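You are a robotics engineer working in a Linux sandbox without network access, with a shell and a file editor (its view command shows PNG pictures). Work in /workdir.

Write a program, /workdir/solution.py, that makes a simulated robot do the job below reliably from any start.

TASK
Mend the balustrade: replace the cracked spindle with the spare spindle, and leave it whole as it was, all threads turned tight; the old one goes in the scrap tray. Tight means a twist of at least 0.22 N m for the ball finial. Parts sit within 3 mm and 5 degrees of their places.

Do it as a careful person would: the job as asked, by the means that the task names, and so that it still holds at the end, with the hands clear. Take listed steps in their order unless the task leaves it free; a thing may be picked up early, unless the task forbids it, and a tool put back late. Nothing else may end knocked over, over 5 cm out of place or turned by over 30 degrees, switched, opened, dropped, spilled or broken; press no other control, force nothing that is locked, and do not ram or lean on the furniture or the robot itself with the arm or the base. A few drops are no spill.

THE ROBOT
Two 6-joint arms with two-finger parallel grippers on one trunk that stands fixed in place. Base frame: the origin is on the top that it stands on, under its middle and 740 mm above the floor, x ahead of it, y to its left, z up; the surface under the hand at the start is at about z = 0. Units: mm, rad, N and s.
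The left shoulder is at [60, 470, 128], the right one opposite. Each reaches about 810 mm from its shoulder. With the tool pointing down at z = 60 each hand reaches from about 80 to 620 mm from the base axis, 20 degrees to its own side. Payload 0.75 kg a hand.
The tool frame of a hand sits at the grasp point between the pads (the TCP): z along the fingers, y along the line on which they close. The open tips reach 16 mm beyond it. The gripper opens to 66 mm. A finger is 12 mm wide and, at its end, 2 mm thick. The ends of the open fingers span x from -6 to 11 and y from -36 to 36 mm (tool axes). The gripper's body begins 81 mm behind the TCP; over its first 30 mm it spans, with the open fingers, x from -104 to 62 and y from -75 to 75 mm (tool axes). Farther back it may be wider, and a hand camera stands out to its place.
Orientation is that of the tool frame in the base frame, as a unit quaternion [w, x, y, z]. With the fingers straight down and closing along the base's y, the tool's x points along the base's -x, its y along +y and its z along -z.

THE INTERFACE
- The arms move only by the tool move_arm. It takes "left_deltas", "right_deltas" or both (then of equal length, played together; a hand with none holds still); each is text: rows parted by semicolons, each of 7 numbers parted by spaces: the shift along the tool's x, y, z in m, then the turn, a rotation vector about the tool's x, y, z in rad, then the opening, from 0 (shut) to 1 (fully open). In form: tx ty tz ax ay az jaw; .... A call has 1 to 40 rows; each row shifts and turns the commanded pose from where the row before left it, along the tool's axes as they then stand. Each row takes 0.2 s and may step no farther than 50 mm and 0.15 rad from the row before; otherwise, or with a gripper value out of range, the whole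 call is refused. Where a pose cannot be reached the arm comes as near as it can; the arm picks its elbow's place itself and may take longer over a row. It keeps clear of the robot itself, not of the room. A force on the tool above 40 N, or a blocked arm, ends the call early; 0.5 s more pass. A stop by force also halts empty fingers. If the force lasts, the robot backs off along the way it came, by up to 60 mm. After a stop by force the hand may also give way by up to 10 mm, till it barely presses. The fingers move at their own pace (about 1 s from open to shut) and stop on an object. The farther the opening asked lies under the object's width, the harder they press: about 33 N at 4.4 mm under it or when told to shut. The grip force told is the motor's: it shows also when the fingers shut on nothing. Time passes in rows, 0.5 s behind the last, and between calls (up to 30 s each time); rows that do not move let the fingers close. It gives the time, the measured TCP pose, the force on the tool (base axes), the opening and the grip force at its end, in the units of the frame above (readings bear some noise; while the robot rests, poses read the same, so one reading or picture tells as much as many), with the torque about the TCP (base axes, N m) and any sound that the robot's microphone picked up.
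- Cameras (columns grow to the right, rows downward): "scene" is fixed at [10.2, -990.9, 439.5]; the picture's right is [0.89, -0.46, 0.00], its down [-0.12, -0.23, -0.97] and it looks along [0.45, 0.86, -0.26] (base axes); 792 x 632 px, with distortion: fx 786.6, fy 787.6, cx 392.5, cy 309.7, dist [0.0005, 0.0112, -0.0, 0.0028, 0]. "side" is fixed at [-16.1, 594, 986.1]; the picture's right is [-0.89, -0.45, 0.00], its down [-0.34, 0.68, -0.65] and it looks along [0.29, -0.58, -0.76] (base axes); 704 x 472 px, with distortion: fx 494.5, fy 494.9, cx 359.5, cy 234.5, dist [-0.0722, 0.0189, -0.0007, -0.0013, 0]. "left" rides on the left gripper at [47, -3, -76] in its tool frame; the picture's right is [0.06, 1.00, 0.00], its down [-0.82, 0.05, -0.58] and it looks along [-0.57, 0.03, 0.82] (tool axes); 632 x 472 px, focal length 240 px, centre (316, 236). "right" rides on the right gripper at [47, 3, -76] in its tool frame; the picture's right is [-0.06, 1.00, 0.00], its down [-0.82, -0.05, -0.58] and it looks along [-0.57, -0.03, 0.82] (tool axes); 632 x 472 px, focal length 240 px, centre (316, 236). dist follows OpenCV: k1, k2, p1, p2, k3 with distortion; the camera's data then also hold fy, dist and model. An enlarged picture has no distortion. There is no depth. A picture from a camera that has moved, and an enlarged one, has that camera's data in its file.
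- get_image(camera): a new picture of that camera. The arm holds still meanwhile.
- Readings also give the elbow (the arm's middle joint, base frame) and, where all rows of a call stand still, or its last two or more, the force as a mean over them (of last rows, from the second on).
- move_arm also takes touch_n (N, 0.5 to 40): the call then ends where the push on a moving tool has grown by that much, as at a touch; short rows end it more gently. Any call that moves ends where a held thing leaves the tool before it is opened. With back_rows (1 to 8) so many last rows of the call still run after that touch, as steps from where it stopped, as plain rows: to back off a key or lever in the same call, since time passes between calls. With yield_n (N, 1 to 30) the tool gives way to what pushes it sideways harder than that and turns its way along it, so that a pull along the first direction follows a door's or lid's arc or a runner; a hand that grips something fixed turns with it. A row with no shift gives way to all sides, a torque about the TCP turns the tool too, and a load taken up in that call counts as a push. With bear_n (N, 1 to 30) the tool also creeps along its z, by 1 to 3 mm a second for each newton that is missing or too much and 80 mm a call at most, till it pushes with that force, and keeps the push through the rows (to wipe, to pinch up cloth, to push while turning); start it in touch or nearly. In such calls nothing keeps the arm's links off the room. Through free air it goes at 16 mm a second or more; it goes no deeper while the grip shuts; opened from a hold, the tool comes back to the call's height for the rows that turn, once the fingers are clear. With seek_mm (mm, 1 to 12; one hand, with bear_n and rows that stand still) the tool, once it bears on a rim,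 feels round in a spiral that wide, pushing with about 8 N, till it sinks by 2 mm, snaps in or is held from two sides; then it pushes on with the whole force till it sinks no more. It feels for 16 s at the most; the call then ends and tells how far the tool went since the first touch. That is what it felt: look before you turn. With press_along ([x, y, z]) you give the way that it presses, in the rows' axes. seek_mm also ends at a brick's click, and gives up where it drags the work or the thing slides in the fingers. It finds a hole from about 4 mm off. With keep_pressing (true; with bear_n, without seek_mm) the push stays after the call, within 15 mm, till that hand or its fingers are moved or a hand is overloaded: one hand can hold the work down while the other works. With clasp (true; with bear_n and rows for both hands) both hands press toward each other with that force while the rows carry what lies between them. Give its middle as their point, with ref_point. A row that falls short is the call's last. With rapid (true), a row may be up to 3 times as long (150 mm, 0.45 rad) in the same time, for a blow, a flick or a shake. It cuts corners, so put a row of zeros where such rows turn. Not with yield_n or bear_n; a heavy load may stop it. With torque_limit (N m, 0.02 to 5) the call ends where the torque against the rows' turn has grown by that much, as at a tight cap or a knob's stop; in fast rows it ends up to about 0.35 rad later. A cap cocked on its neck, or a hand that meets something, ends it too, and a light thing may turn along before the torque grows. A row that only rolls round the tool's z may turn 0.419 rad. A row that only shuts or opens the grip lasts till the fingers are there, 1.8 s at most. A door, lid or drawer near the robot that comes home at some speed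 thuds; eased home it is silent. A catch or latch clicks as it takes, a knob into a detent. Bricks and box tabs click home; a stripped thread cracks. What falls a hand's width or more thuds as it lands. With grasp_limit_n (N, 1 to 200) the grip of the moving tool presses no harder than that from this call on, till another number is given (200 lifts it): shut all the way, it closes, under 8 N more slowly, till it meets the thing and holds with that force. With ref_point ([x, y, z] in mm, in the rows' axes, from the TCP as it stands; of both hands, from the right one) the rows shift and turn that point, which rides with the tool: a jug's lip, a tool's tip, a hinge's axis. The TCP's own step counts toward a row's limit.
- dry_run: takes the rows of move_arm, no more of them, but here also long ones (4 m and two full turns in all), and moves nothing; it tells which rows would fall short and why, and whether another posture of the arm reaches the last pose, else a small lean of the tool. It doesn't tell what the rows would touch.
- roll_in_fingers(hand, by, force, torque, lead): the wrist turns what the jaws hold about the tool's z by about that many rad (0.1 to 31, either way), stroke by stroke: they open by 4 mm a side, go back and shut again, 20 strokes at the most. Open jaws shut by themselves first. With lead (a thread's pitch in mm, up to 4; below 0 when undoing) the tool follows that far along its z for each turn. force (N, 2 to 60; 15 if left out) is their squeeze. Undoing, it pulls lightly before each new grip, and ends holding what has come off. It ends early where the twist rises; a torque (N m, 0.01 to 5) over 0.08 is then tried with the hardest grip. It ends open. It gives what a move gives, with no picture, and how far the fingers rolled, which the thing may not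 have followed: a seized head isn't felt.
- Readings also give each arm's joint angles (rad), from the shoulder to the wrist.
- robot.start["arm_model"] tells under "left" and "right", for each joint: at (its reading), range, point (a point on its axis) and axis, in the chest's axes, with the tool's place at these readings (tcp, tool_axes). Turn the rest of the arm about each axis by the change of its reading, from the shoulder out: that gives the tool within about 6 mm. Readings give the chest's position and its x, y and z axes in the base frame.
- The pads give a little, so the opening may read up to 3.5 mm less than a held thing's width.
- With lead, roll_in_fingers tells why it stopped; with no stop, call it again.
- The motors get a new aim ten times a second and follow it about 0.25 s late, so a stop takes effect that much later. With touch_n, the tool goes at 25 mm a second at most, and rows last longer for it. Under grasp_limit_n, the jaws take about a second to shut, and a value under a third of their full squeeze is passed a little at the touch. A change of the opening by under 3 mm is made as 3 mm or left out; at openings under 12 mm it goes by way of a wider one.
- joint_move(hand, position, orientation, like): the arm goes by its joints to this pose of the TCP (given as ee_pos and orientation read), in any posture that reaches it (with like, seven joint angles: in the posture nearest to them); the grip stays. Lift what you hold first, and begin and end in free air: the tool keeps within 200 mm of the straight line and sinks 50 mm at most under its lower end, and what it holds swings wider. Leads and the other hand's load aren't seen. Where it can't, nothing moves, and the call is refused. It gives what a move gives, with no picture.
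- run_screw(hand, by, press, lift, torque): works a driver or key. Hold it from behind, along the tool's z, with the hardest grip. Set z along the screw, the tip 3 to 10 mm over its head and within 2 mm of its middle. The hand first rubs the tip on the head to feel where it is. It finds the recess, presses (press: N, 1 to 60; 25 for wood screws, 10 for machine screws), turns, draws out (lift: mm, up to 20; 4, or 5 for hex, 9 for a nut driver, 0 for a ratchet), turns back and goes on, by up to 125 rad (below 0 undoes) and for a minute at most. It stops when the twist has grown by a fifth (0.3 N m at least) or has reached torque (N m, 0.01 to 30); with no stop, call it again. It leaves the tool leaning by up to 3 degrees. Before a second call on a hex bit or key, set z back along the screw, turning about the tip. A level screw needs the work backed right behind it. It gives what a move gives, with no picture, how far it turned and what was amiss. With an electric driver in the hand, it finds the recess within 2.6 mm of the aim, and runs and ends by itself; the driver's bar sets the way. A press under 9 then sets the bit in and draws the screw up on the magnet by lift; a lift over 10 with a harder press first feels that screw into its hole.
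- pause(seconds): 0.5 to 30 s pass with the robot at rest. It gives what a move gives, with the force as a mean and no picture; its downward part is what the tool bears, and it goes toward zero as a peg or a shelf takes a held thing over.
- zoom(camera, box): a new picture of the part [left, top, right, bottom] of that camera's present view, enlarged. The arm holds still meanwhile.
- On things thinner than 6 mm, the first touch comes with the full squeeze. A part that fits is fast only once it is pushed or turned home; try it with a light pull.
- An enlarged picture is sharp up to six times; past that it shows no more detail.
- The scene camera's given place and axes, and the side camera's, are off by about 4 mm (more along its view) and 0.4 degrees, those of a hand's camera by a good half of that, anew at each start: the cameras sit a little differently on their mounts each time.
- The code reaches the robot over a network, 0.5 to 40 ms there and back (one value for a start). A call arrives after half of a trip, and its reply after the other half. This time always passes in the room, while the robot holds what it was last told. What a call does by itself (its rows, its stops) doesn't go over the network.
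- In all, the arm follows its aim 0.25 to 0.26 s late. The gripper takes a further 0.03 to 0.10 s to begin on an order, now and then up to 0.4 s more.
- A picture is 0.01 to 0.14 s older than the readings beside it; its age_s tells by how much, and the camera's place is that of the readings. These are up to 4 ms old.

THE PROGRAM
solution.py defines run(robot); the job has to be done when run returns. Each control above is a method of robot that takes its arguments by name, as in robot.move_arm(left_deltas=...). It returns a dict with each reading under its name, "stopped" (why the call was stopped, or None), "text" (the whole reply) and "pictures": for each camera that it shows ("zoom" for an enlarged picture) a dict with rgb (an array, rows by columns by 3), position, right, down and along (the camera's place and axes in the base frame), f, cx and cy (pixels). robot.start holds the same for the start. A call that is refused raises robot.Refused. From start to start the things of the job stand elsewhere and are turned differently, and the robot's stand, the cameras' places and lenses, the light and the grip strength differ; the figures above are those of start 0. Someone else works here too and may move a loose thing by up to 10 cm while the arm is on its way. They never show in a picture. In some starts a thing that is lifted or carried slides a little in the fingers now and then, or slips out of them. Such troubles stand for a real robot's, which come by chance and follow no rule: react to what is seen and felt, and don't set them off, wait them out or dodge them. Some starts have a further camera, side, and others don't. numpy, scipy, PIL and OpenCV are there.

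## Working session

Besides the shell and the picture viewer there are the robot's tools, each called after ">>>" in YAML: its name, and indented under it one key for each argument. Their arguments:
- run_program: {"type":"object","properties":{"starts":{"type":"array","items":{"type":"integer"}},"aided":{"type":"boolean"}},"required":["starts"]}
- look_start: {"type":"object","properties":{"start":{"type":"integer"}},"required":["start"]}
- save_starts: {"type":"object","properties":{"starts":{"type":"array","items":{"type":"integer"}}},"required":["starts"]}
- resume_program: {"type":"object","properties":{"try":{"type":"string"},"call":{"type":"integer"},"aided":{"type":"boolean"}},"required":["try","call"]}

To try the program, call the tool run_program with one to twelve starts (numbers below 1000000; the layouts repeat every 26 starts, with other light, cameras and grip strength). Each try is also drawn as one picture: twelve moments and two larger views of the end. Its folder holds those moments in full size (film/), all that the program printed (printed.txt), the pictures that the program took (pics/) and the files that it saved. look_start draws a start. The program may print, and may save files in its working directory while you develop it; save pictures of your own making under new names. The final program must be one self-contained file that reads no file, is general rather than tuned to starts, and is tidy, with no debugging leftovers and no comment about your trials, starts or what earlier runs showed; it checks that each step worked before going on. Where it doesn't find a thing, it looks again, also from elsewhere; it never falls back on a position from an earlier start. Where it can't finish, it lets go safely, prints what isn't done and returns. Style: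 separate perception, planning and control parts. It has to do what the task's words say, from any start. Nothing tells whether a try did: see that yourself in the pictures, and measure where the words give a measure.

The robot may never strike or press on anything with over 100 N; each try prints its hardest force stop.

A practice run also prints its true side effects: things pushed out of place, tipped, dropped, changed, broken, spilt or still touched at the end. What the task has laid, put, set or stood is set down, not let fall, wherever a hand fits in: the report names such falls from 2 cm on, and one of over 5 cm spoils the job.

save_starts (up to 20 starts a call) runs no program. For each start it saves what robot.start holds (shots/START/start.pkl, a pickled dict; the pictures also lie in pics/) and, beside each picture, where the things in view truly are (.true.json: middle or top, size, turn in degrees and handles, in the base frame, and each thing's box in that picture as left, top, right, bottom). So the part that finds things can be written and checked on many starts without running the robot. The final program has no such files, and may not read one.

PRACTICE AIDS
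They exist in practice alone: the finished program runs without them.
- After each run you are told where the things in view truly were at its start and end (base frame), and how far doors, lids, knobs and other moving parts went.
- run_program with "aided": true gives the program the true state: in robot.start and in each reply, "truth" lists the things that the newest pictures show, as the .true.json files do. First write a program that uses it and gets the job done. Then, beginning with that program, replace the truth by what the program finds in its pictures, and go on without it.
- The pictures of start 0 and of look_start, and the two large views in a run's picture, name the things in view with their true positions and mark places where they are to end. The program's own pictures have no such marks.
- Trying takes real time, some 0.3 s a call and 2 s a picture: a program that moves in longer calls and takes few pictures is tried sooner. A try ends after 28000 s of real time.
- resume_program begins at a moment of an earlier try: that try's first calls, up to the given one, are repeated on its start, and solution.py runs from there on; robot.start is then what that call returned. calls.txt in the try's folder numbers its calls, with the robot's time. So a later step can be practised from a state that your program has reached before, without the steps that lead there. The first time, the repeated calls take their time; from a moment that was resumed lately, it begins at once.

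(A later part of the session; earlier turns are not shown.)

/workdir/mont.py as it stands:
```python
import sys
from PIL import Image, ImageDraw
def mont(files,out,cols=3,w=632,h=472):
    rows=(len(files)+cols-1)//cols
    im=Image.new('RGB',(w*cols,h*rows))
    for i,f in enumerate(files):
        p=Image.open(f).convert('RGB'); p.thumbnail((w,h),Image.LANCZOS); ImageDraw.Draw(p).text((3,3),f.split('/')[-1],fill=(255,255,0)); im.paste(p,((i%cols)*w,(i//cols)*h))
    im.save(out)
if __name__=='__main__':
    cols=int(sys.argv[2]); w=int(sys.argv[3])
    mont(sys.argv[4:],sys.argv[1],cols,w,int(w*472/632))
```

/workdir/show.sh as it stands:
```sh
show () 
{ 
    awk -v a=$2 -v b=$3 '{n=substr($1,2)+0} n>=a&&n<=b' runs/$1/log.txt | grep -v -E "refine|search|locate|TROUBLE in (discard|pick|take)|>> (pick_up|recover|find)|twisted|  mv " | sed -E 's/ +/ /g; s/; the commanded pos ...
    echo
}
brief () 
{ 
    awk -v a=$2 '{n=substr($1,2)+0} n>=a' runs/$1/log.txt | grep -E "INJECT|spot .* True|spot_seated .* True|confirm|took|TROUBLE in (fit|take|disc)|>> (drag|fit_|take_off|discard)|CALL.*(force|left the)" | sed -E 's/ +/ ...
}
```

>>> run_program:
  starts: [2105,2101,2112,2116,2120,2124]
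  aided: true

```text
start 2105: the program ran to its end; ended at 879 s after 519 calls; force stops 0; side effects: none; picture: runs/038_start2105/film.png
truly, at the start (base frame, mm): spindle middle [135.0, -13.0, 71.0], turned -90.0 degrees; spindle middle [135.0, -71.0, 71.0], turned -90.0 degrees; spare spindle middle [209.0, -430.0, 75.0], turned -103.0 degrees; spindle middle [135.0, -187.0, 71.0], turned -90.0 degrees; top rail middle [135.0, -100.0, 130.0], turned -90.0 degrees; ball finial middle [135.0, 45.0, 159.0], turned -90.0 degrees; ball finial middle [135.0, -245.0, 159.0], turned -90.0 degrees; cracked spindle middle [135.0, -129.0, 71.0], turned -90.0 degrees; gallery scrap top [135.0, 245.0, 4.0], turned -90.0 degrees; leaflet middle [458.0, -339.0, 133.0], turned -72.0 degrees; drilled block middle [209.0, -430.0, 13.0], turned -103.0 degrees
truly, at the end (base frame, mm): spindle middle [135.0, -13.0, 71.0], turned -90.0 degrees; spindle middle [135.0, -71.0, 71.0], turned -90.0 degrees; spare spindle middle [58.0, -66.0, 19.0], turned -162.0 degrees; spindle middle [135.0, -187.0, 71.0], turned -90.0 degrees; top rail middle [-51.0, -229.0, 8.0], turned -130.0 degrees; ball finial middle [288.0, 42.0, 22.0], turned -10.0 degrees; ball finial middle [287.0, -70.0, 22.0], turned 27.0 degrees; cracked spindle middle [134.0, 263.0, 14.0], turned 177.0 degrees; gallery scrap top [135.0, 245.0, 4.0], turned -90.0 degrees; drilled block middle [209.0, -430.0, 13.0], turned -103.0 degrees; leaflet middle [458.0, -339.0, 133.0], turned -72.0 degrees; scrap tray middle [135.0, 245.0, 18.0], turned -90.0 degrees
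Not done: fit the spare spindle, as the spare spindle is not where it was.
Not done: the later steps, so the balustrade is not mended.

start 2101: the program ran to its end; ended at 807 s after 463 calls; force stops 0; side effects: none; picture: runs/038_start2101/film.png
truly, at the start (base frame, mm): spindle middle [235.0, -13.0, 71.0], turned -90.0 degrees; spindle middle [235.0, -71.0, 71.0], turned -90.0 degrees; spare spindle middle [191.0, -375.0, 75.0], turned -100.0 degrees; spindle middle [235.0, -187.0, 71.0], turned -90.0 degrees; top rail middle [235.0, -100.0, 130.0], turned -90.0 degrees; ball finial middle [235.0, 45.0, 159.0], turned -90.0 degrees; ball finial middle [235.0, -245.0, 159.0], turned -90.0 degrees; cracked spindle middle [235.0, -129.0, 71.0], turned -90.0 degrees; gallery scrap top [235.0, 245.0, 4.0], turned -90.0 degrees; leaflet middle [471.0, -421.0, 133.0], turned -82.0 degrees; drilled block middle [191.0, -375.0, 13.0], turned -100.0 degrees; scrap tray middle [235.0, 245.0, 18.0], turned -90.0 degrees
truly, at the end (base frame, mm): spindle middle [235.0, -13.0, 71.0], turned -90.0 degrees; spindle middle [235.0, -71.0, 71.0], turned -89.0 degrees; spare spindle middle [271.0, -64.0, 32.0], turned -32.0 degrees; spindle middle [235.0, -187.0, 71.0], turned -90.0 degrees; top rail middle [97.0, -139.0, 8.0], turned -110.0 degrees; ball finial middle [388.0, 82.0, 22.0], turned -19.0 degrees; ball finial middle [388.0, -108.0, 22.0], turned 24.0 degrees; cracked spindle middle [240.0, 250.0, 14.0], turned -4.0 degrees; gallery scrap top [241.0, 244.0, 4.0], turned -91.0 degrees; drilled block middle [191.0, -374.0, 13.0], turned -100.0 degrees; leaflet middle [471.0, -421.0, 133.0], turned -82.0 degrees; scrap tray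 middle [241.0, 244.0, 18.0], turned -91.0 degrees
Not done: fit the spare spindle, as the spare spindle is not where it was.
Not done: the later steps, so the balustrade is not mended.

start 2112: the program ran to its end; ended at 1368 s after 761 calls; force stops 1, the hardest at 48 N; side effects: none; picture: runs/038_start2112/film.png
truly, at the start (base frame, mm): spindle middle [235.0, 37.0, 71.0], turned -90.0 degrees; spindle middle [235.0, -21.0, 71.0], turned -90.0 degrees; spare spindle middle [319.0, -319.0, 75.0], turned -86.0 degrees; spindle middle [235.0, -137.0, 71.0], turned -90.0 degrees; top rail middle [235.0, -50.0, 130.0], turned -90.0 degrees; ball finial middle [235.0, 95.0, 159.0], turned -90.0 degrees; ball finial middle [235.0, -195.0, 159.0], turned -90.0 degrees; cracked spindle middle [235.0, -79.0, 71.0], turned -90.0 degrees; gallery scrap top [235.0, 295.0, 4.0], turned -90.0 degrees; drilled block middle [319.0, -319.0, 13.0], turned -86.0 degrees; scrap tray middle [235.0, 295.0, 18.0], turned -90.0 degrees; leaflet middle [551.0, -441.0, 133.0], turned -75.0 degrees
truly, at the end (base frame, mm): spindle middle [235.0, 37.0, 71.0], turned -90.0 degrees; spindle middle [235.0, -21.0, 71.0], turned -90.0 degrees; spare spindle middle [235.0, -79.0, 71.0], turned -16.0 degrees; spindle middle [235.0, -137.0, 71.0], turned -90.0 degrees; top rail middle [235.0, -49.0, 130.0], turned -90.0 degrees; ball finial middle [235.0, 95.0, 159.0], turned -144.0 degrees; ball finial middle [235.0, -195.0, 160.0], turned 123.0 degrees; cracked spindle middle [236.0, 276.0, 14.0], turned -3.0 degrees; gallery scrap top [235.0, 295.0, 4.0], turned -90.0 degrees; scrap tray middle [235.0, 295.0, 18.0], turned -90.0 degrees; drilled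 block middle [319.0, -319.0, 13.0], turned -86.0 degrees; leaflet middle [551.0, -441.0, 133.0], turned -75.0 degrees

start 2116: the program ran to its end; ended at 1268 s after 692 calls; force stops 0; side effects: none; picture: runs/038_start2116/film.png
truly, at the start (base frame, mm): spindle middle [285.0, 37.0, 71.0], turned -90.0 degrees; spindle middle [285.0, -21.0, 71.0], turned -90.0 degrees; spare spindle middle [231.0, -372.0, 75.0], turned -64.0 degrees; spindle middle [285.0, -137.0, 71.0], turned -90.0 degrees; top rail middle [285.0, -50.0, 130.0], turned -90.0 degrees; ball finial middle [285.0, 95.0, 159.0], turned -90.0 degrees; ball finial middle [285.0, -195.0, 159.0], turned -90.0 degrees; cracked spindle middle [285.0, -79.0, 71.0], turned -90.0 degrees; gallery scrap top [285.0, 295.0, 4.0], turned -90.0 degrees; scrap tray middle [285.0, 295.0, 18.0], turned -90.0 degrees; drilled block middle [231.0, -372.0, 13.0], turned -64.0 degrees
truly, at the end (base frame, mm): spindle middle [285.0, 37.0, 71.0], turned -90.0 degrees; spindle middle [285.0, -21.0, 71.0], turned -90.0 degrees; spare spindle middle [285.0, -79.0, 71.0], turned -23.0 degrees; spindle middle [285.0, -137.0, 71.0], turned -90.0 degrees; top rail middle [285.0, -50.0, 130.0], turned -90.0 degrees; ball finial middle [285.0, 95.0, 160.0], turned 86.0 degrees; ball finial middle [285.0, -195.0, 160.0], turned 145.0 degrees; cracked spindle middle [284.0, 301.0, 14.0], turned -2.0 degrees; gallery scrap top [285.0, 294.0, 4.0], turned -90.0 degrees; drilled block middle [232.0, -372.0, 13.0], turned -64.0 degrees; scrap tray middle [285.0, 294.0, 18.0], turned -90.0 degrees; leaflet middle [594.0, -440.0, 133.0], turned -99.0 degrees

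start 2120: the program ran to its end; ended at 685 s after 401 calls; force stops 0; side effects: none; picture: runs/038_start2120/film.png
truly, at the start (base frame, mm): spindle middle [285.0, 37.0, 71.0], turned -90.0 degrees; spindle middle [285.0, -21.0, 71.0], turned -90.0 degrees; spare spindle middle [218.0, -281.0, 75.0], turned -104.0 degrees; spindle middle [285.0, -137.0, 71.0], turned -90.0 degrees; top rail middle [285.0, -50.0, 130.0], turned -90.0 degrees; ball finial middle [285.0, 95.0, 159.0], turned -90.0 degrees; ball finial middle [285.0, -195.0, 159.0], turned -90.0 degrees; cracked spindle middle [285.0, -79.0, 71.0], turned -90.0 degrees; gallery scrap top [285.0, 295.0, 4.0], turned -90.0 degrees; drilled block middle [218.0, -281.0, 13.0], turned -104.0 degrees; scrap tray middle [285.0, 295.0, 18.0], turned -90.0 degrees
truly, at the end (base frame, mm): spindle middle [285.0, 37.0, 71.0], turned -90.0 degrees; spindle middle [285.0, -21.0, 71.0], turned -90.0 degrees; spare spindle middle [227.0, -31.0, 10.0], turned 4.0 degrees; spindle middle [285.0, -137.0, 71.0], turned -90.0 degrees; top rail middle [127.0, -109.0, 8.0], turned -90.0 degrees; ball finial middle [438.0, 133.0, 22.0], turned -13.0 degrees; ball finial middle [438.0, -198.0, 22.0], turned -12.0 degrees; cracked spindle middle [284.0, 300.0, 14.0], turned -3.0 degrees; gallery scrap top [285.0, 295.0, 4.0], turned -90.0 degrees; drilled block middle [218.0, -281.0, 13.0], turned -104.0 degrees; scrap tray middle [285.0, 295.0, 18.0], turned -90.0 degrees
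Not done: fit the spare spindle, as the spare spindle could not be taken as it lay.
Not done: the later steps, so the balustrade is not mended.

start 2124: the program ran to its end; ended at 1270 s after 705 calls; force stops 0; side effects: none; picture: runs/038_start2124/film.png
truly, at the start (base frame, mm): spindle middle [285.0, 37.0, 71.0], turned -90.0 degrees; spindle middle [285.0, -21.0, 71.0], turned -90.0 degrees; spare spindle middle [249.0, -361.0, 75.0], turned -75.0 degrees; spindle middle [285.0, -137.0, 71.0], turned -90.0 degrees; top rail middle [285.0, -50.0, 130.0], turned -90.0 degrees; ball finial middle [285.0, 95.0, 159.0], turned -90.0 degrees; ball finial middle [285.0, -195.0, 159.0], turned -90.0 degrees; cracked spindle middle [285.0, -79.0, 71.0], turned -90.0 degrees; gallery scrap top [285.0, 295.0, 4.0], turned -90.0 degrees; scrap tray middle [285.0, 295.0, 18.0], turned -90.0 degrees; drilled block middle [249.0, -361.0, 13.0], turned -75.0 degrees; leaflet middle [629.0, -261.0, 133.0], turned -110.0 degrees
truly, at the end (base frame, mm): spindle middle [285.0, 37.0, 71.0], turned -90.0 degrees; spindle middle [285.0, -21.0, 71.0], turned -90.0 degrees; spare spindle middle [285.0, -79.0, 71.0], turned -25.0 degrees; spindle middle [285.0, -137.0, 71.0], turned -90.0 degrees; top rail middle [285.0, -50.0, 130.0], turned -90.0 degrees; ball finial middle [285.0, 95.0, 160.0], turned 92.0 degrees; ball finial middle [285.0, -195.0, 160.0], turned 110.0 degrees; cracked spindle middle [282.0, 301.0, 14.0], turned -3.0 degrees; gallery scrap top [284.0, 295.0, 4.0], turned -90.0 degrees; drilled block middle [249.0, -360.0, 13.0], turned -75.0 degrees; scrap tray middle [284.0, 295.0, 18.0], turned -90.0 degrees
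```

```bash
cd /workdir; . ./show.sh; for s in 2105 2101 2120 2112; do n=$(grep -m1 INJECT runs/038_start$s/log.txt | sed -E 's/^\[([0-9]+)\].*/\1/'); echo "== $s $n"; brief 038_start$s $n 12; done; cat src/d_search.py
```

```text
== 2105 370
[370] INJECT drop ('spare', 'fit_spare', 'late') [ 1.4 -31. 186.2] face 89.9 tilt 2.5
[372] TROUBLE in fit_spare the spare spindle slipped out of the fingers
[374] >> fit_spare
[377] spot spare spindle True [-68.9 -15.4 32.3] rv[-90.6 -4.3 4.2] tilt 91 mid [-73.6 33.4 31.7] spare spindle [-77. 34. 19.] yaw -162.0 tilt 101
[377] TROUBLE in fit_spare the spare spindle could not be taken as it lay
[379] >> fit_spare
[382] spot spare spindle True [-72.6 -13.2 16.1] rv[-95.4 -6. 5.4] tilt 96 mid [-78.7 35.2 11.3] spare spindle [-77. 34. 19.] yaw -162.0 tilt 101
[402] confirm spare spindle False [-72.6 -13.2 16.1] rv[-95.4 -6. 5.4] tilt 96 mid [-78.7 35.2 11.3] spare spindle [-77. 34. 19.] yaw -162.0 tilt 101
[402] TROUBLE in fit_spare the spare spindle is not where it was
[404] >> fit_spare
[410] spot spare spindle True [-72.6 -13.8 14.6] rv[-94.6 -5.8 5.3] tilt 95 mid [-78.6 34.7 10.5] spare spindle [-77. 34. 19.] yaw -162.0 tilt 101
[430] confirm spare spindle False [-72.6 -13.8 14.6] rv[-94.6 -5.8 5.3] tilt 95 mid [-78.6 34.7 10.5] spare spindle [-77. 34. 19.] yaw -162.0 tilt 101
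== 2101 379
[379] INJECT drop ('spare', 'fit_spare', 'late') [ 1.7 -29.8 173.3] face 89.8 tilt 1.8
[381] TROUBLE in fit_spare the spare spindle slipped out of the fingers
[383] >> fit_spare
[386] spot spare spindle True [13. -4.1 34.1] rv[-91.6 25.1 -23.4] tilt 94 mid [37.9 38. 30.7] spare spindle [36. 36. 32.] yaw -32.0 tilt 91
[397] confirm spare spindle False [13. -4.1 34.1] rv[-91.6 25.1 -23.4] tilt 94 mid [37.9 38. 30.7] spare spindle [36. 36. 32.] yaw -32.0 tilt 91
[397] TROUBLE in fit_spare the spare spindle is not where it was
[399] >> fit_spare
[406] spot spare spindle True [11. -4.9 28.9] rv[-87.1 24.2 -24.4] tilt 89 mid [36.3 37. 29.4] spare spindle [36. 36. 32.] yaw -32.0 tilt 91
[406] TROUBLE in fit_spare the spare spindle could not be taken as it lay
[408] >> fit_spare
[410] spot spare spindle True [11. -4.8 27.7] rv[-85.8 24. -24.7] tilt 88 mid [36.4 37.1 29.2] spare spindle [36. 36. 32.] yaw -32.0 tilt 91
[410] TROUBLE in fit_spare the spare spindle could not be taken as it lay
== 2120 
[47] spot tray True [ 2.4 344.7 0. ] rv[ 0. 0. -0.1] tilt 0 mid [ 2.4 344.7 16.5] scrap tray [ 0. 345. 18.] yaw -90.0 tilt 0
[47] spot block with the spare True [ -67.4 -231.5 0. ] rv[ 0. 0. -14.3] tilt 0 mid [ -67.4 -231.5 68.5] spare spindle [ -67. -231. 75.] yaw -104.0 tilt 0
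[47] >> take_off finial
[161] >> take_off finial
[261] >> take_off rail
[272] took rail gap 31.2 grip [ 1.1 -0.7 20.1] rv[ 127.3 -127.1 -0.2] [1.1 1.2 1. 0.8 1.1 0.7]
[301] >> discard
[316] took cracked spindle gap 16.9 grip [22.4 0.1 93.9] rv[ -94. -139.4 11.7] [0.9 1. 1.1 0.6 1. 0.8]
[328] spot tray True [ -0.3 345.3 0. ] rv[ 0. 0. -0.] tilt 0 mid [ -0.3 345.3 16.5] scrap tray [ 0. 345. 18.] yaw -90.0 tilt 0
[343] spot tray True [ -0.2 345. 0. ] rv[ 0. 0. -0.] tilt 0 mid [ -0.2 345. 16.5] scrap tray [ 0. 345. 18.] yaw -90.0 tilt 0
== 2112 363
[363] INJECT drop ('spare', 'fit_spare', 'late') [ 0.8 -29.4 160.7] face 90.2 tilt 1.8
[365] TROUBLE in fit_spare the spare spindle slipped out of the fingers
[367] >> fit_spare
[370] spot_seated spare spindle True [ -1.4 -24. 30.2] rv[-25.9 -4.4 -1. ] tilt 26 mid [-4.8 -2.6 74.2] spare spindle [-5. -2. 73.] yaw -13.0 tilt 28
[382] took spare spindle gap 17.2 grip [40.4 -5. 87.2] rv[ 115.4 -113.4 -30.7] [0.8 1. 1.3 0.8 0.8 0.7]
[412] spot_seated spare spindle True [ -0.4 -28.7 22.6] rv[0. 0. 0.] tilt 0 mid [ -0.4 -28.7 71.6] spare spindle [ -1. -29. 71.] yaw -16.0 tilt 0
[412] >> fit_rail
[422] spot rail True [-147.6 -97.9 0. ] rv[ 0. 0. -20.6] tilt 0 mid [-147.6 -97.9 8. ] top rail [-147. -98. 8.] yaw -111.0 tilt 0
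[426] confirm rail True [-147.5 -90.7 0. ] rv[ 0. 0. -20.5] tilt 0 mid [-147.5 -90.7 8. ] top rail [-150. -47. 8.] yaw -110.0 tilt 0
[430]  | stops so far: 1, the hardest at 48 N stopped in row 1 (right hand): the force on the tool passed its limit at 48 N (the readings are from after the stop); t
[430] TROUBLE in fit_rail the right arm was stopped: stopped in row 1 (right hand): the force on the tool passed its limit at 48 N (the readings are from after the s
[432] >> fit_rail


# ======================================================================================
# Perception: finding things by their colour
# ======================================================================================

# Tones relative to the table's. Each stuff's tones lie along a line, from where it is lit to where it is in shade.
STUFF_TONES = {'table': ((0, 0, 0.1), (0, -0.03, -0.45)),
               'wood': ((0.65, -0.25, 0.1), (0.8, -0.55, -0.7)),
               'dark': ((0.51, -0.13, -0.45), (0.64, -0.4, -1.1)),
               'pale': ((0.39, -0.22, 0.35), (0.49, -0.4, -0.2)),
               'grey': ((0.34, -0.09, -0.05), (0.38, -0.18, -0.7)),
               'red': ((0.74, -0.07, 0.1), (1.45, -0.22, -0.8))}
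TONE_NOISE = np.array([0.04, 0.04, 0.22])


def table_tone(sights):
    """The commonest tone on the level in front of the robot; the cameras are given in its base frame."""
    spots = np.mgrid[80:450:6, -450:450:6, 0:1].reshape(3, -1).T
    found = []
    for view, camera in sights:
        pixels = view.project(camera, spots)
        found.append(tones(view.colours(pixels[view.sees(pixels)])))
    found = np.vstack(found)
    counts, *bins = np.histogram2d(found[:, 0], found[:, 1], 40, [(-1, 1), (-1, 1)])
    peak = [edges[k] + 0.025 for edges, k in zip(bins, np.unravel_index(counts.argmax(), counts.shape))]
    return np.median(found[np.linalg.norm(found[:, :2] - peak, axis=1) < 0.12], 0)


class Sight:
    """A view with its camera's pose in the work frame. What the given bodies cover in it tells nothing."""

    def __init__(self, view, camera, table, covers=()):
        self.view, self.camera, self.table = view, camera, table
        self.hidden, self.maps = view.blind | view.silhouette(camera, covers), {}

    def past(self, covers):
        return Sight(self.view, self.camera, self.table, covers)

    def likeness(self, stuff, points):
        """At each point, from -1 (something else shows there) over 0 (out of view) to 1 (this stuff shows)."""
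        if stuff not in self.maps:
            lit, shaded = STUFF_TONES[stuff] / TONE_NOISE
            offset = (tones(cv2.GaussianBlur(self.view.rgb, (0, 0), 0.8)) - self.table) / TONE_NOISE - lit
            share = np.clip(offset @ (shaded - lit) / np.sum((shaded - lit) ** 2), 0, 1)
            square = np.sum((offset - share[..., None] * (shaded - lit)) ** 2, -1)
            self.maps[stuff] = np.pad(np.where(self.hidden, 0, 2 / (1 + (square / 7) ** 2) - 1), 1)
        spot = np.clip(self.view.project(self.camera, points) + 1.5, 0, self.view.size + 1).astype(int)
        return self.maps[stuff][spot[..., 1], spot[..., 0]]


def top_samples(shapes, rest):
    """Points on and around the top of a resting thing, as (stuff, points, weight), and their spacing."""
    hull = apply(rest, np.vstack([shape.hull() for shape in shapes]))
    low, high = hull.min(0), hull.max(0)
    margin = 6 + 0.12 * min(high[:2] - low[:2])
    step = np.sqrt(np.prod(high[:2] - low[:2] + 2 * margin) / 260)
    grid = np.array([[x, y, low[2]] for x in spaced(low[0] - margin, high[0] + margin, step)
                     for y in spaced(low[1] - margin, high[1] + margin, step)])
    eye = 1e4 * UP
    rays = unit(grid - eye)
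    depth, stuff = first_hits(eye, rays, [Body(shapes, rest)])
    on, around = np.isfinite(depth), np.isinf(depth)
    samples = [(name, eye + rays[stuff == name] * depth[stuff == name, None], 0.6 / on.sum())
               for name in sorted(set(stuff[on]) & set(STUFF_TONES))]
    return samples + [('table', grid[around], 0.1 / around.sum()),
                      (shapes[0].stuff, grid[around], -0.3 / around.sum())], step


def search(sight, shapes, centre, radius, rest, period, count=3):
    """The likeliest places of a resting thing, as (score up to 1, pose)."""
    samples, step = top_samples(shapes, rest)
    step = max(step, radius / 50)
    across = spaced(-radius, radius, step)
    places = np.stack([*np.meshgrid(across, across), np.zeros((len(across), len(across)))], -1).reshape(-1, 3)
    places = places[np.linalg.norm(places, axis=1) <= radius] + [*centre[:2], 0]
    stuff, points, _ = max(samples[:-2], key=lambda sample: len(sample[1]))
    core = points[np.argsort(np.linalg.norm(points[:, :2], axis=1))[:24:3]]
    likely = np.mean(sight.likeness(stuff, places[:, None] + core) > 0, axis=1)
    places = places[np.argsort(-likely)[:min(np.count_nonzero(likely), 900)]]
    turns = np.arange(0, max(period, 0.01), 7.5 * DEG)
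    scores = np.array([sum(weight * sight.likeness(name, places[:, None] + points @ rot_z(turn).T).sum(1)
                           for name, points, weight in samples) for turn in turns])
    found = []
    for _ in range(count if len(places) else 0):
        k, n = np.unravel_index(scores.argmax(), scores.shape)
        found.append((scores[k, n], frame(places[n], rot_z(turns[k])) @ rest))
        alike = np.abs(wrapped(turns - turns[k], period or 1)) < 0.8
        scores[np.ix_(alike, np.linalg.norm(places - places[n], axis=1) < 2.5 * step)] = -1
    return found


def refine(sights, body, others, spreads, reaches=(8, 5, 3, 3), pivot=np.eye(4)):
    """Fit one body's pose to the sights. It may move by the spreads along and about the axes of the pivot."""
    occluders = [Body(other.shapes, other.pose, False) for other in others]
    hinge = frame(apply(body.pose, pivot[:3, 3]), pivot[:3, :3])
    free = np.diag(spreads)[:, np.asarray(spreads) > 0]

    def placed(values):
        return hinge @ nudged(np.eye(4), free @ values) @ inverse(hinge) @ body.pose

    def layout(values):
        return [sight.camera for sight in sights], [Body(body.shapes, placed(values)), *occluders]

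    fit = fit_outlines([sight.view for sight in sights], layout, free.shape[1], reaches)
    return placed(fit.values), fit


def locate_tool(view, mount, tool, doubt, bodies):
    """The tool's pose in the work frame from the bodies that are in place, with its covariance and the fit."""
    root = np.linalg.cholesky(2 * doubt + np.diag(spread(1.0, 0.3) ** 2))
    blur = view.f * (np.linalg.norm(root[:3]) / 250 + np.linalg.norm(root[3:]))
    reaches = [reach for reach in (40, 25, 15, 8) if reach < 2.5 * blur] + [5, 3, 3]
    fit = fit_outlines([view], lambda values: ([nudged(tool, root @ values) @ mount], bodies), 6, reaches)
    return nudged(tool, root @ fit.values), root @ fit.covariance @ root.T, fit
```

```bash
cd /workdir && . ./show.sh; show 038_start2120 360 401 170 | head -30; echo; show 038_start2112 422 442 200; ls runs/038_start2105/o3[7-9]*look* runs/038_start2105/o40*look* runs/038_start2101/o3[89]*look* runs/038_start2120/o3[7-9]*look* runs/038_start2112/o42*
```

```text
[360] took spare spindle gap 16.9 grip [-0.6 0.4 93.7] rv[-94.1 153.3 -0.1] [1. 0.9 1.2 0.9 0.9 0.7]
[367] load spare [ -67. -230.1 60. ] rv[ -0.1 -0. -14.2] corr [0. 0. 0.] [ 0. 0. -0.] mid [ -67. -230. 109.] spare spindle [ -66. -230. 109.] yaw -104.0 tilt 0
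[367] route right [ -67 -230 187] [ -60 -230 187] [-60 -29 187] [ 0 -29 187] -> [ 0.5 -29.3 146.7] face 90.0 tilt 0.1 room 30 77
[368] CALL move_arm {'grasp_limit_n': 200} | stopped in row 19 (right hand): the held thing left the tool | F [-1.3, -2.8, -0.3] M [-0.02, 0.02, -0.02] gap 0.0 22.0
[368] TROUBLE in fit_spare the spare spindle slipped out of the fingers
[370] >> fit_spare
[370] route right [-59 -31 212] [-60 -31 230] -> [-60. -30.7 230. ] face 66.5 tilt 0.0 room 1500 99
[373] spot_seated spare spindle False [-60.1 -31.2 91.6] rv[-0.5 0.3 26.5] tilt 1 mid [-60. -30.7 140.6] spindle [ 0. -87. 71.] yaw -90.0 tilt 0
[373] spot spare spindle True [-59.7 -29.6 9.9] rv[-91. 0.6 -0.5] tilt 91 mid [-59.1 19.4 9. ] spare spindle [-58. 19. 10.] yaw 4.0 tilt 91
[373] >> reach_for spare spindle
[373] TROUBLE in reach_for the spare spindle could not be taken as it lay
[373] TROUBLE in fit_spare the spare spindle could not be taken as it lay
[375] >> fit_spare
[375] route right [-60 -31 232] [-59 19 230] -> [-59.1 19.4 230. ] face 68.9 tilt 0.0 room 1500 99
[379] spot_seated spare spindle False [-59.7 -29.6 9.9] rv[-91. 0.6 -0.5] tilt 91 mid [-59.1 19.4 9. ] spare spindle [-58. 19. 10.] yaw 4.0 tilt 91
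[379] spot spare spindle True [-59.4 -30.5 8.6] rv[-88.9 0.5 -0.5] tilt 89 mid [-58.8 18.5 9.6] spare spindle [-58. 19. 10.] yaw 4.0 tilt 91
[379] >> reach_for spare spindle
[379] TROUBLE in reach_for the spare spindle could not be taken as it lay
[379] TROUBLE in fit_spare the spare spindle could not be taken as it lay
[381] >> fit_spare
[381] route right [-59 21 230] [-59 18 230] -> [-58.8 18.5 230. ] face 68.8 tilt 0.0 room 1500 99
[383] spot_seated spare spindle False [-59.4 -30.5 8.6] rv[-88.9 0.5 -0.5] tilt 89 mid [-58.8 18.5 9.6] spare spindle [-58. 19. 10.] yaw 4.0 tilt 91
[383] spot spare spindle True [-59.6 -31. 7.9] rv[-88. 0.5 -0.5] tilt 88 mid [-59.1 18. 9.6] spare spindle [-58. 19. 10.] yaw 4.0 tilt 91
[383] >> reach_for spare spindle
[383] TROUBLE in reach_for the spare spindle could not be taken as it lay
[383] TROUBLE in fit_spare the spare spindle could not be taken as it lay
[385] >> fit_spare
[385] route right [-59 21 231] [-59 18 230] -> [-59.1 18. 230. ] face 68.9 tilt 0.0 room 1500 99
[388] spot_seated spare spindle False [-59.6 -31. 7.9] rv[-88. 0.5 -0.5] tilt 88 mid [-59.1 18. 9.6] spare spindle [-58. 19. 10.] yaw 4.0 tilt 91
[388] spot spare spindle True [-59.3 -30.7 7.5] rv[-88.1 0.4 -0.4] tilt 88 mid [-58.8 18.3 9.1] spare spindle [-58. 19. 10.] yaw 4.0 tilt 91

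[422] evidence -2.0 [-127.3 -43.4 -1. ] top rail [-147. -98. 8.] yaw -111.0 tilt 0
[422] evidence 0.5 [-147.6 -97.9 -0.1] top rail [-147. -98. 8.] yaw -111.0 tilt 0
[422] spot rail True [-147.6 -97.9 0. ] rv[ 0. 0. -20.6] tilt 0 mid [-147.6 -97.9 8. ] top rail [-147. -98. 8.] yaw -111.0 tilt 0
[422] >> reach_for rail
[423] route right [-147 -98 300] [-148 -98 180] -> [-147.6 -97.9 59.5] face 69.4 tilt 0.0 room 66 21
[426] evidence 0.0 [-147.5 -90.7 0.2] top rail [-150. -47. 8.] yaw -110.0 tilt 0
[426] confirm rail True [-147.5 -90.7 0. ] rv[ 0. 0. -20.5] tilt 0 mid [-147.5 -90.7 8. ] top rail [-150. -47. 8.] yaw -110.0 tilt 0
[430] CALL move_arm {'grasp_limit_n': 200} | stops so far: 1, the hardest at 48 N stopped in row 1 (right hand): the force on the tool passed its limit at 48 N (the readings are from after the stop) |
[430] TROUBLE in reach_for the right arm was stopped: stopped in row 1 (right hand): the force on the tool passed its limit at 48 N (the readings are from after the stop)
[430] TROUBLE in fit_rail the right arm was stopped: stopped in row 1 (right hand): the force on the tool passed its limit at 48 N (the readings are from after the stop)
[432] >> fit_rail
[432] route right [-148 -92 195] [-147 -91 230] -> [-147.5 -90.7 230. ] face 159.5 tilt 0.0 room 101 30
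[437] evidence 0.3 [-151.2 -30.9 0. ] top rail [-151. -31. 8.] yaw -110.0 tilt 0
[437] spot rail False [-147.5 -90.7 0. ] rv[ 0. 0. -20.5] tilt 0 mid [-147.5 -90.7 8. ] top rail [-151. -31. 8.] yaw -110.0 tilt 0
[437] route right [-148 -91 272] [-147 -91 300] -> [-147.5 -90.7 300. ] face 159.5 tilt 0.0 room 1500 68
[442] spot rail False [-147.5 -90.7 0. ] rv[ 0. 0. -20.5] tilt 0 mid [-147.5 -90.7 8. ] top rail [-151. -31. 8.] yaw -110.0 tilt 0
[442] route right [-147 -91 301] [-147 -91 300] -> [-147.5 -90.7 300. ] face 175.5 tilt 0.0 room 1500 62

runs/038_start2101/o386_look.jpg
runs/038_start2101/o397_look.jpg
runs/038_start2105/o377_look.jpg
runs/038_start2105/o382_look.jpg
runs/038_start2105/o402_look.jpg
runs/038_start2112/o422_fit_wood.jpg
runs/038_start2112/o422_look.jpg
runs/038_start2112/o426_fit_wood.jpg
runs/038_start2112/o426_look.jpg
runs/038_start2120/o373_look.jpg
runs/038_start2120/o379_look.jpg
runs/038_start2120/o383_look.jpg
runs/038_start2120/o388_look.jpg
runs/038_start2120/o392_look.jpg
runs/038_start2120/o396_look.jpg
```

```bash
cd /workdir && python3 mont.py /tmp/m.png 2 760 runs/038_start2101/o386_look.jpg runs/038_start2101/o397_look.jpg runs/038_start2105/o382_look.jpg runs/038_start2105/o402_look.jpg; grep -E "^\[397\]" runs/038_start2101/log.txt | cut -c1-230;  grep -E "^\[(402|430)\]" runs/038_start2105/log.txt | cut -c1-230; cat dev.py; sed -n 1,60p src/c_models.py
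```

```text
[397]   locate [ 79.9 106.2  64.8] face -120.9 tilt 44.9 corr [-0.3 -1.1 -1. ] [ 0.  -0.2  0.1] n 108 share 0.84
[397]   refine pale [13.9 -4.5 34.6] rv[-93.4  23.6 -21.1] corr [ 0.9 -0.5  0.5] [-1.2  0.9  2.5] n 30 share 0.38 | mid [36.9 38.5 29.9] spare spindle [36. 36. 32.] yaw -32.0 tilt 91
[397]   confirm spare spindle False [13.  -4.1 34.1] rv[-91.6  25.1 -23.4] tilt 94 mid [37.9 38.  30.7] spare spindle [36. 36. 32.] yaw -32.0 tilt 91
[397] TROUBLE in reach_for the spare spindle is not where it was
[397] TROUBLE in pick_up the spare spindle is not where it was
[397] TROUBLE in fit_spare the spare spindle is not where it was
[397] >> recover 
[402]   locate [-77.1 150.9  60.1] face -75.9 tilt 40.7 corr [-0.2  0.8 -0.5] [ 0. -0. -0.] n 152 share 0.85
[402]   refine pale [-71.  -14.4  18.5] rv[-95.5  -6.6   6.1] corr [ 1.6 -1.2  2.5] [-0.1  0.1  0.8] n 25 share 0.35 | mid [-77.8  33.8  13.7] spare spindle [-77.  34.  19.] yaw -162.0 tilt 101
[402]   confirm spare spindle False [-72.6 -13.2  16.1] rv[-95.4  -6.    5.4] tilt 96 mid [-78.7  35.2  11.3] spare spindle [-77.  34.  19.] yaw -162.0 tilt 101
[402] TROUBLE in reach_for the spare spindle is not where it was
[402] TROUBLE in pick_up the spare spindle is not where it was
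[402] TROUBLE in fit_spare the spare spindle is not where it was
[402] >> recover 
[430]   locate [-72.9 150.2  58.7] face -76.3 tilt 40.7 corr [-0.2  0.1 -0.3] [-0. -0. -0.] n 154 share 0.83
[430]   refine pale [-71.7 -14.7  17.9] rv[-95.4  -6.4   5.9] corr [ 0.9 -0.9  3.3] [-0.8 -0.   0.7] n 25 share 0.34 | mid [-78.3  33.6  13.1] spare spindle [-77.  34.  19.] yaw -162.0 tilt 101
[430]   confirm spare spindle False [-72.6 -13.8  14.6] rv[-94.6  -5.8   5.3] tilt 95 mid [-78.6  34.7  10.5] spare spindle [-77.  34.  19.] yaw -162.0 tilt 101
[430] TROUBLE in reach_for the spare spindle is not where it was
[430] TROUBLE in pick_up the spare spindle is not where it was
[430] TROUBLE in fit_spare the spare spindle is not where it was
[430] >> recover 
import glob, pickle, json, sys, time
for _f in sorted(glob.glob('/workdir/src/[a-y]_*.py')): exec(compile(open(_f).read(),_f,'exec'))
np.set_printoptions(linewidth=200,suppress=True,precision=2)
def draw(view,camera,bodies,scale=2,edges=None,reach=3,box=None):
    im=cv2.resize(view.rgb.clip(0,255).astype('u1')[...,::-1].copy(),None,fx=scale,fy=scale,interpolation=cv2.INTER_CUBIC)
    bl=cv2.resize(view.blind,None,fx=scale,fy=scale,interpolation=cv2.INTER_NEAREST)>0
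    im[bl]=(im[bl]*0.7+np.array([60,0,0])).astype('u1')
    o,l,p,a,w=(edges or expected_edges)(view,camera,bodies)
    off,st=find_edges(view,p,a,w,reach)
    for q,f,s in zip(p,off,st):
        c=(0,255,0) if s>0.3 and abs(f)<1.2 else (0,0,255) if s>0.3 else (255,0,255)
        cv2.circle(im,tuple(np.round(((q+.5)*scale-.5)*8).astype(int)),8,c,-1,cv2.LINE_AA,3)
    if box is not None: im=im[int(box[1]*scale):int(box[3]*scale),int(box[0]*scale):int(box[2]*scale)]
    return im
def tile(ims,cols,out='/workdir/pics/a.png'):
    h=max(i.shape[0] for i in ims); w=max(i.shape[1] for i in ims); rows=(len(ims)+cols-1)//cols
    o=np.zeros((h*rows,w*cols,3),'u1')
    for k,i in enumerate(ims): o[k//cols*h:k//cols*h+i.shape[0],k%cols*w:k%cols*w+i.shape[1]]=i
    cv2.imwrite(out,o)
def rpose(r,h):
    q=r[h+'_orientation']; return frame(r[h+'_ee_pos'],Rotation.from_quat([q[1],q[2],q[3],q[0]]).as_matrix())
def loadpic(f):
    j=json.load(open(f[:-4]+'.json')); j['rgb']=cv2.imread(f)[...,::-1]; return j
def sights(run):
    out={}
    for n,side,rgb,f,c,cam,mount,gap,table,truth in pickle.load(open(sorted(glob.glob(f'/workdir/runs/{run}*/sights.pkl'))[0],'rb')):
        v=View(dict(rgb=rgb,f=f,cx=c[0]+.5,cy=c[1]+.5,right=[1,0,0],down=[0,1,0],along=[0,0,1],position=[0,0,0])); hide_fingers(v,mount,gap)
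        s=Sight(v,cam,table); s.mount,s.truth,s.side,s.gap=mount,truth,side,gap; out[n]=s
    return out
def rect(s,origin,u,v,ur,vr,k=5,grid=10):
    U,V=np.meshgrid(np.arange(ur[0],ur[1],1/k),np.arange(vr[1],vr[0],-1/k))
    P=np.array(origin)+U[...,None]*np.array(u)+V[...,None]*np.array(v)
    im=cv2.remap(s.view.rgb,s.view.project(s.camera,P).astype('f4'),None,cv2.INTER_CUBIC).clip(0,255).astype('u1')[...,::-1].copy()
    for a in range(int(np.ceil(ur[0]/grid))*grid,int(ur[1]),grid): x=int((a-ur[0])*k); im[::4,x]=255; cv2.putText(im,str(a),(x,10),0,.35,(0,255,255))
    for a in range(int(np.ceil(vr[0]/grid))*grid+grid,int(vr[1]),grid): y=int((vr[1]-a)*k); im[y,::4]=255; cv2.putText(im,str(a),(0,y),0,.35,(0,255,255))
    return im

# ======================================================================================
# Perception: the gripper and the parts of the job
# ======================================================================================

CAMERA_MOUNTS = {'left': frame((47.4, -2.8, -76.7), rot((-0.4904, -0.4618, 1.4594))),
                 'right': frame((47.1, 2.9, -76.5), rot((-0.4691, -0.4979, 1.5748)))}
# Straight edges of the finger on the tool's +y side, from its gripping face: tip, far side, back.
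FINGER_EDGES = np.array([[[5.8, 0.15, 16.4], [-1.2, 0.0, 15.95]],
                         [[-4.1, 0.66, 10.0], [-23.6, 6.06, -44.0]],
                         [[9.1, 4.5, 10.2], [15.45, 18.26, -21.2]]])
FINGER_HULLS = (np.array([[8.1, 0, 16.5], [-2.1, 0, 16.5], [8, 2, 16.5], [-29.7, 7.5, -61], [-25.7, 8, -71],
                          [22.3, 33, -55], [21.3, 6, -47]]),
                np.array([[x, y, z] for x, z in ((21.3, -46), (29.3, -49), (33.3, -56), (29.3, -69), (-20.7, -69))
                          for y in (6, 38)]))


def finger_points(points, side, gap):
    return points * [1, side, 1] + [0, side * gap / 2, 0]


def hide_fingers(view, mount, gap):
    """Mark the pixels that the hand's own fingers cover."""
    for side in (-1, 1):
        for hull in FINGER_HULLS:
            pixels = view.project(mount, finger_points(hull, side, gap))
            cv2.fillConvexPoly(view.blind, cv2.convexHull(np.round(pixels).astype(np.int32)), 1)
    view.blind = cv2.dilate(view.blind, np.ones((5, 5), np.uint8))


def fit_mount(views, mount, gap):
    """Where a hand's camera truly sits on its tool, from the edges of the fingers."""
    scale = spread(2.2, 0.2)

    def edges(view, camera, _):
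        points, ahead, inside = [], [], []
        for side in (-1, 1):
            for start, end in FINGER_EDGES:
                share = spaced(0, 1, 1.2 / np.linalg.norm(end - start))[:, None]
                points.append(finger_points(start + share * (end - start), side, gap))
                ahead.append(finger_points(start + (share + 0.01) * (end - start), side, gap))
                inside.append(finger_points(np.tile([6, 4, -10], (len(share), 1)), side, gap))
        pixels, ahead, inside = (view.project(camera, np.vstack(p)) for p in (points, ahead, inside))
        across = unit(ahead - pixels)[:, ::-1] * [1, -1]
        across *= np.sign(np.sum(across * (pixels - inside), 1))[:, None]
        return np.zeros(len(pixels), int), np.vstack(points), pixels, across, np.tile([0, 0, -0.8], (len(pixels), 1))

    def layout(values):
        return [nudged(mount, values * scale)] * len(views), [Body([], np.eye(4))]

    fit = fit_outlines(views, layout, 6, (30, 14, 6, 3, 3), edges=edges)
    return nudged(mount, fit.values * scale)


# The sizes of the parts. A spindle's heights count from the shoulder above its lower tenon.
BASE_TOP, POST_TOP, RAIL_TOP, STUD_TOP = 22.0, 122.0, 138.0, 148.0
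POSTS, SEATS = (-145.0, 145.0), (-87.0, -29.0, 29.0, 87.0)
BALL_HEIGHT, BALL_RADIUS = 26.3, 17.1
TENON, BELLY, COLLAR, HEAD = 13.0, 30.0, 93.0, 111.0
BLOCK_TOP, TRAY_FLOOR = 26.0, 4.0
```

View /tmp/m.png

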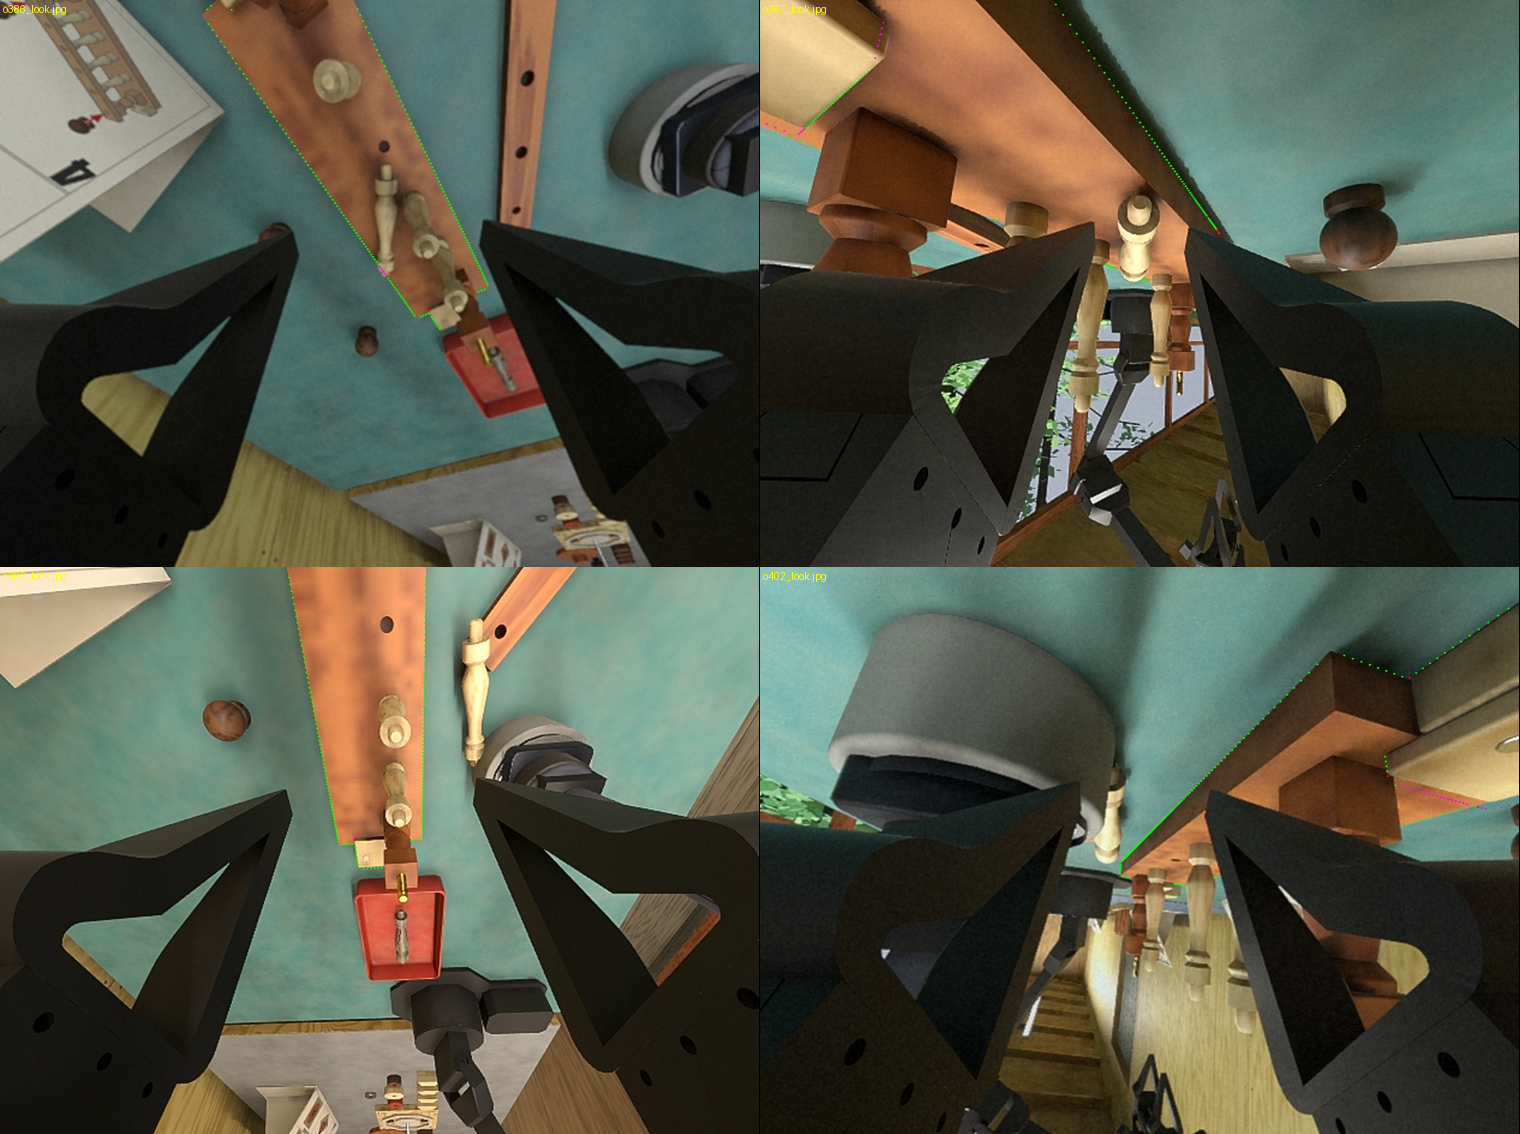

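```bash
cd /workdir && cat fake.py | head -40; cat t_loose.py | head -30; grep -n "lies\|slanting_grasps" src/*.py | cut -c1-150
```

```text
import glob, pickle
exec(''.join(open(f).read() for f in sorted(glob.glob('/workdir/src/[a-y]_*.py'))))
np.set_printoptions(linewidth=200, suppress=True, precision=1)
import json
class R:
    def __init__(s, k): s.start = pickle.load(open(f'/workdir/shots/{k}/start.pkl', 'rb'))
def truth(k):
    T = {}
    for f in glob.glob(f'/workdir/shots/{k}/**/*.true.json', recursive=True):
        j = json.load(open(f)); j = j if isinstance(j, list) else next(v for v in j.values() if isinstance(v, list))
        for t in j:
            if 'centre' in t: T[t['name']] = t
    return T
def world(k):
    job = Job(R(k)); T = truth(k); B = np.array([*T['top rail']['centre'][:2], 0.])
    for h in job.hands: h.calibration = Calibration(h.kinematics, frame(-B))
    s = job.scene; s.keep_out = [ROBOT_GROUND - B]
    s.tray.pose = frame((0, 345, 0)); s.add(s.tray)
    P = s.room.spots + B; s.room.bare[:] = (P[..., 0] > -200) & (P[..., 0] < 700) & (abs(P[..., 1]) < 700)
    for y in (470, -470): s.room.bare &= np.hypot(P[..., 0] - 60, P[..., 1] - y) > 110
    return job, B, T
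def put(hand, pose): hand.reading = hand.aimed = hand.calibration.aim(pose)
def hp(P): return '%s face %.0f tilt %.0f' % (P[:3, 3], facing_of(P) / DEG, np.arccos(min(1, -P[2, 2])) / DEG)
exec(open('/workdir/dev.py').read())
import re
num=lambda s:np.array([float(x) for x in s.split()])
rows=[]
for f in sorted(glob.glob('runs/01[56]*/log.txt')+glob.glob('runs/022*/log.txt')):
    run=f.split('/')[1]
    try: S=sights(run)
    except Exception: continue
    for l in open(f):
        m=re.search(r'^\[(\d+)\]\s+load (spare|cracked) \[(.*?)\] rv\[(.*?)\] .* mid \[(.*?)\] (.*?) \[(.*?)\] yaw',l)
        if not m or int(m[1]) not in S: continue
        s=S[int(m[1])]; pose=frame(num(m[3]),rot(num(m[4])*DEG)); tr=num(m[7]); tool=s.camera@inverse(s.mount)
        sc=Scene(); others=[sc.frame]+[sc.spindles[k] for k in (0,2,3)]
        grip=inverse(tool)@pose; pivot=frame(inverse(grip)[:3,3],tool[:3,:3]); sh=spindle('pale' if m[2]=='spare' else 'grey')
        out=[m[2]=='spare']
        for sp,off in ((spread((2,.6,.3),(1,5,0)),0),(spread((2,.6,3),(1,5,0)),0),(spread((2,.6,3),(1,5,0)),-8),(spread((2,.6,.3),(1,5,0)),5),(spread((2,.6,.3),(1,5,0)),10)):
            p,fit=refine([s],Body(sh,shifted(pose,off*UP)),others,sp,pivot=pivot)
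            out+=[fit.share,fit.share*fit.matched,*(apply(p,49*UP)-tr)]
        rows.append(out)
R=np.array(rows,float)
for kind in (1,0):
    A=R[R[:,0]==kind][:,1:].reshape(-1,5,5); print('spare' if kind else 'cracked',len(A))
    for k,n in enumerate(('stiff','loose','loose from -8','stiff from +5','stiff from +10')):
        print(' ',n,'share',np.percentile(A[:,k,0],[5,50,95]),'sup/stiff',np.percentile(A[:,k,1]/A[:,0,1],[5,50,95,100]),'err med',np.median(A[:,k,2:],0),'p90',np.percentile(np.abs(A[:,k,2:]),90,axis=0))
src/a_geom.py:7:Poses are 4 x 4 matrices in the work frame, which lies on the table under the rail's middle, with y along the rail.
src/c_models.py:86:    """The pose of a round thing that lies on its side."""
src/c_models.py:119:    def lies(self):
src/c_models.py:124:        return LEANING < tilt(self.pose) and not self.lies
src/d_search.py:71:    """The likeliest places of a resting thing, as (score up to 1, pose)."""
src/e_scene.py:220:        """Find a loose part near a place. The likeliest guess is kept as a hint for a closer look."""
src/g_plan.py:164:def slanting_grasps(part, height, leans):
src/g_plan.py:177:        return [part.pose @ hand_pose(19.5 * UP, hand.inward() + turn) for turn in (0, np.pi) if not part.lies]
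src/g_plan.py:179:        if part.lies:
src/g_plan.py:180:            *slanting, straight = slanting_grasps(part, BALL_HEIGHT, (48, 42, -38, 0))
src/g_plan.py:187:    if part.lies and sound:
src/g_plan.py:188:        return slanting_grasps(part, COLLAR, (-32, 45, -25, 35))
src/g_plan.py:189:    if part.lies:
src/g_plan.py:190:        return [pose for height in (COLLAR, BELLY) for pose in slanting_grasps(part, height, (-15, 15, -1, 0, 30))]
src/g_plan.py:212:    if isinstance(part, Finial) and not part.lies:
src/g_plan.py:233:    return roomiest(room, poses, BODY_POINTS), rot_z(away)[:, 0] * (-30 if rail.lies else 70)
src/i_job.py:107:        """Press on a rail that cannot be grasped where it lies, and draw it along with shut fingertips."""
```

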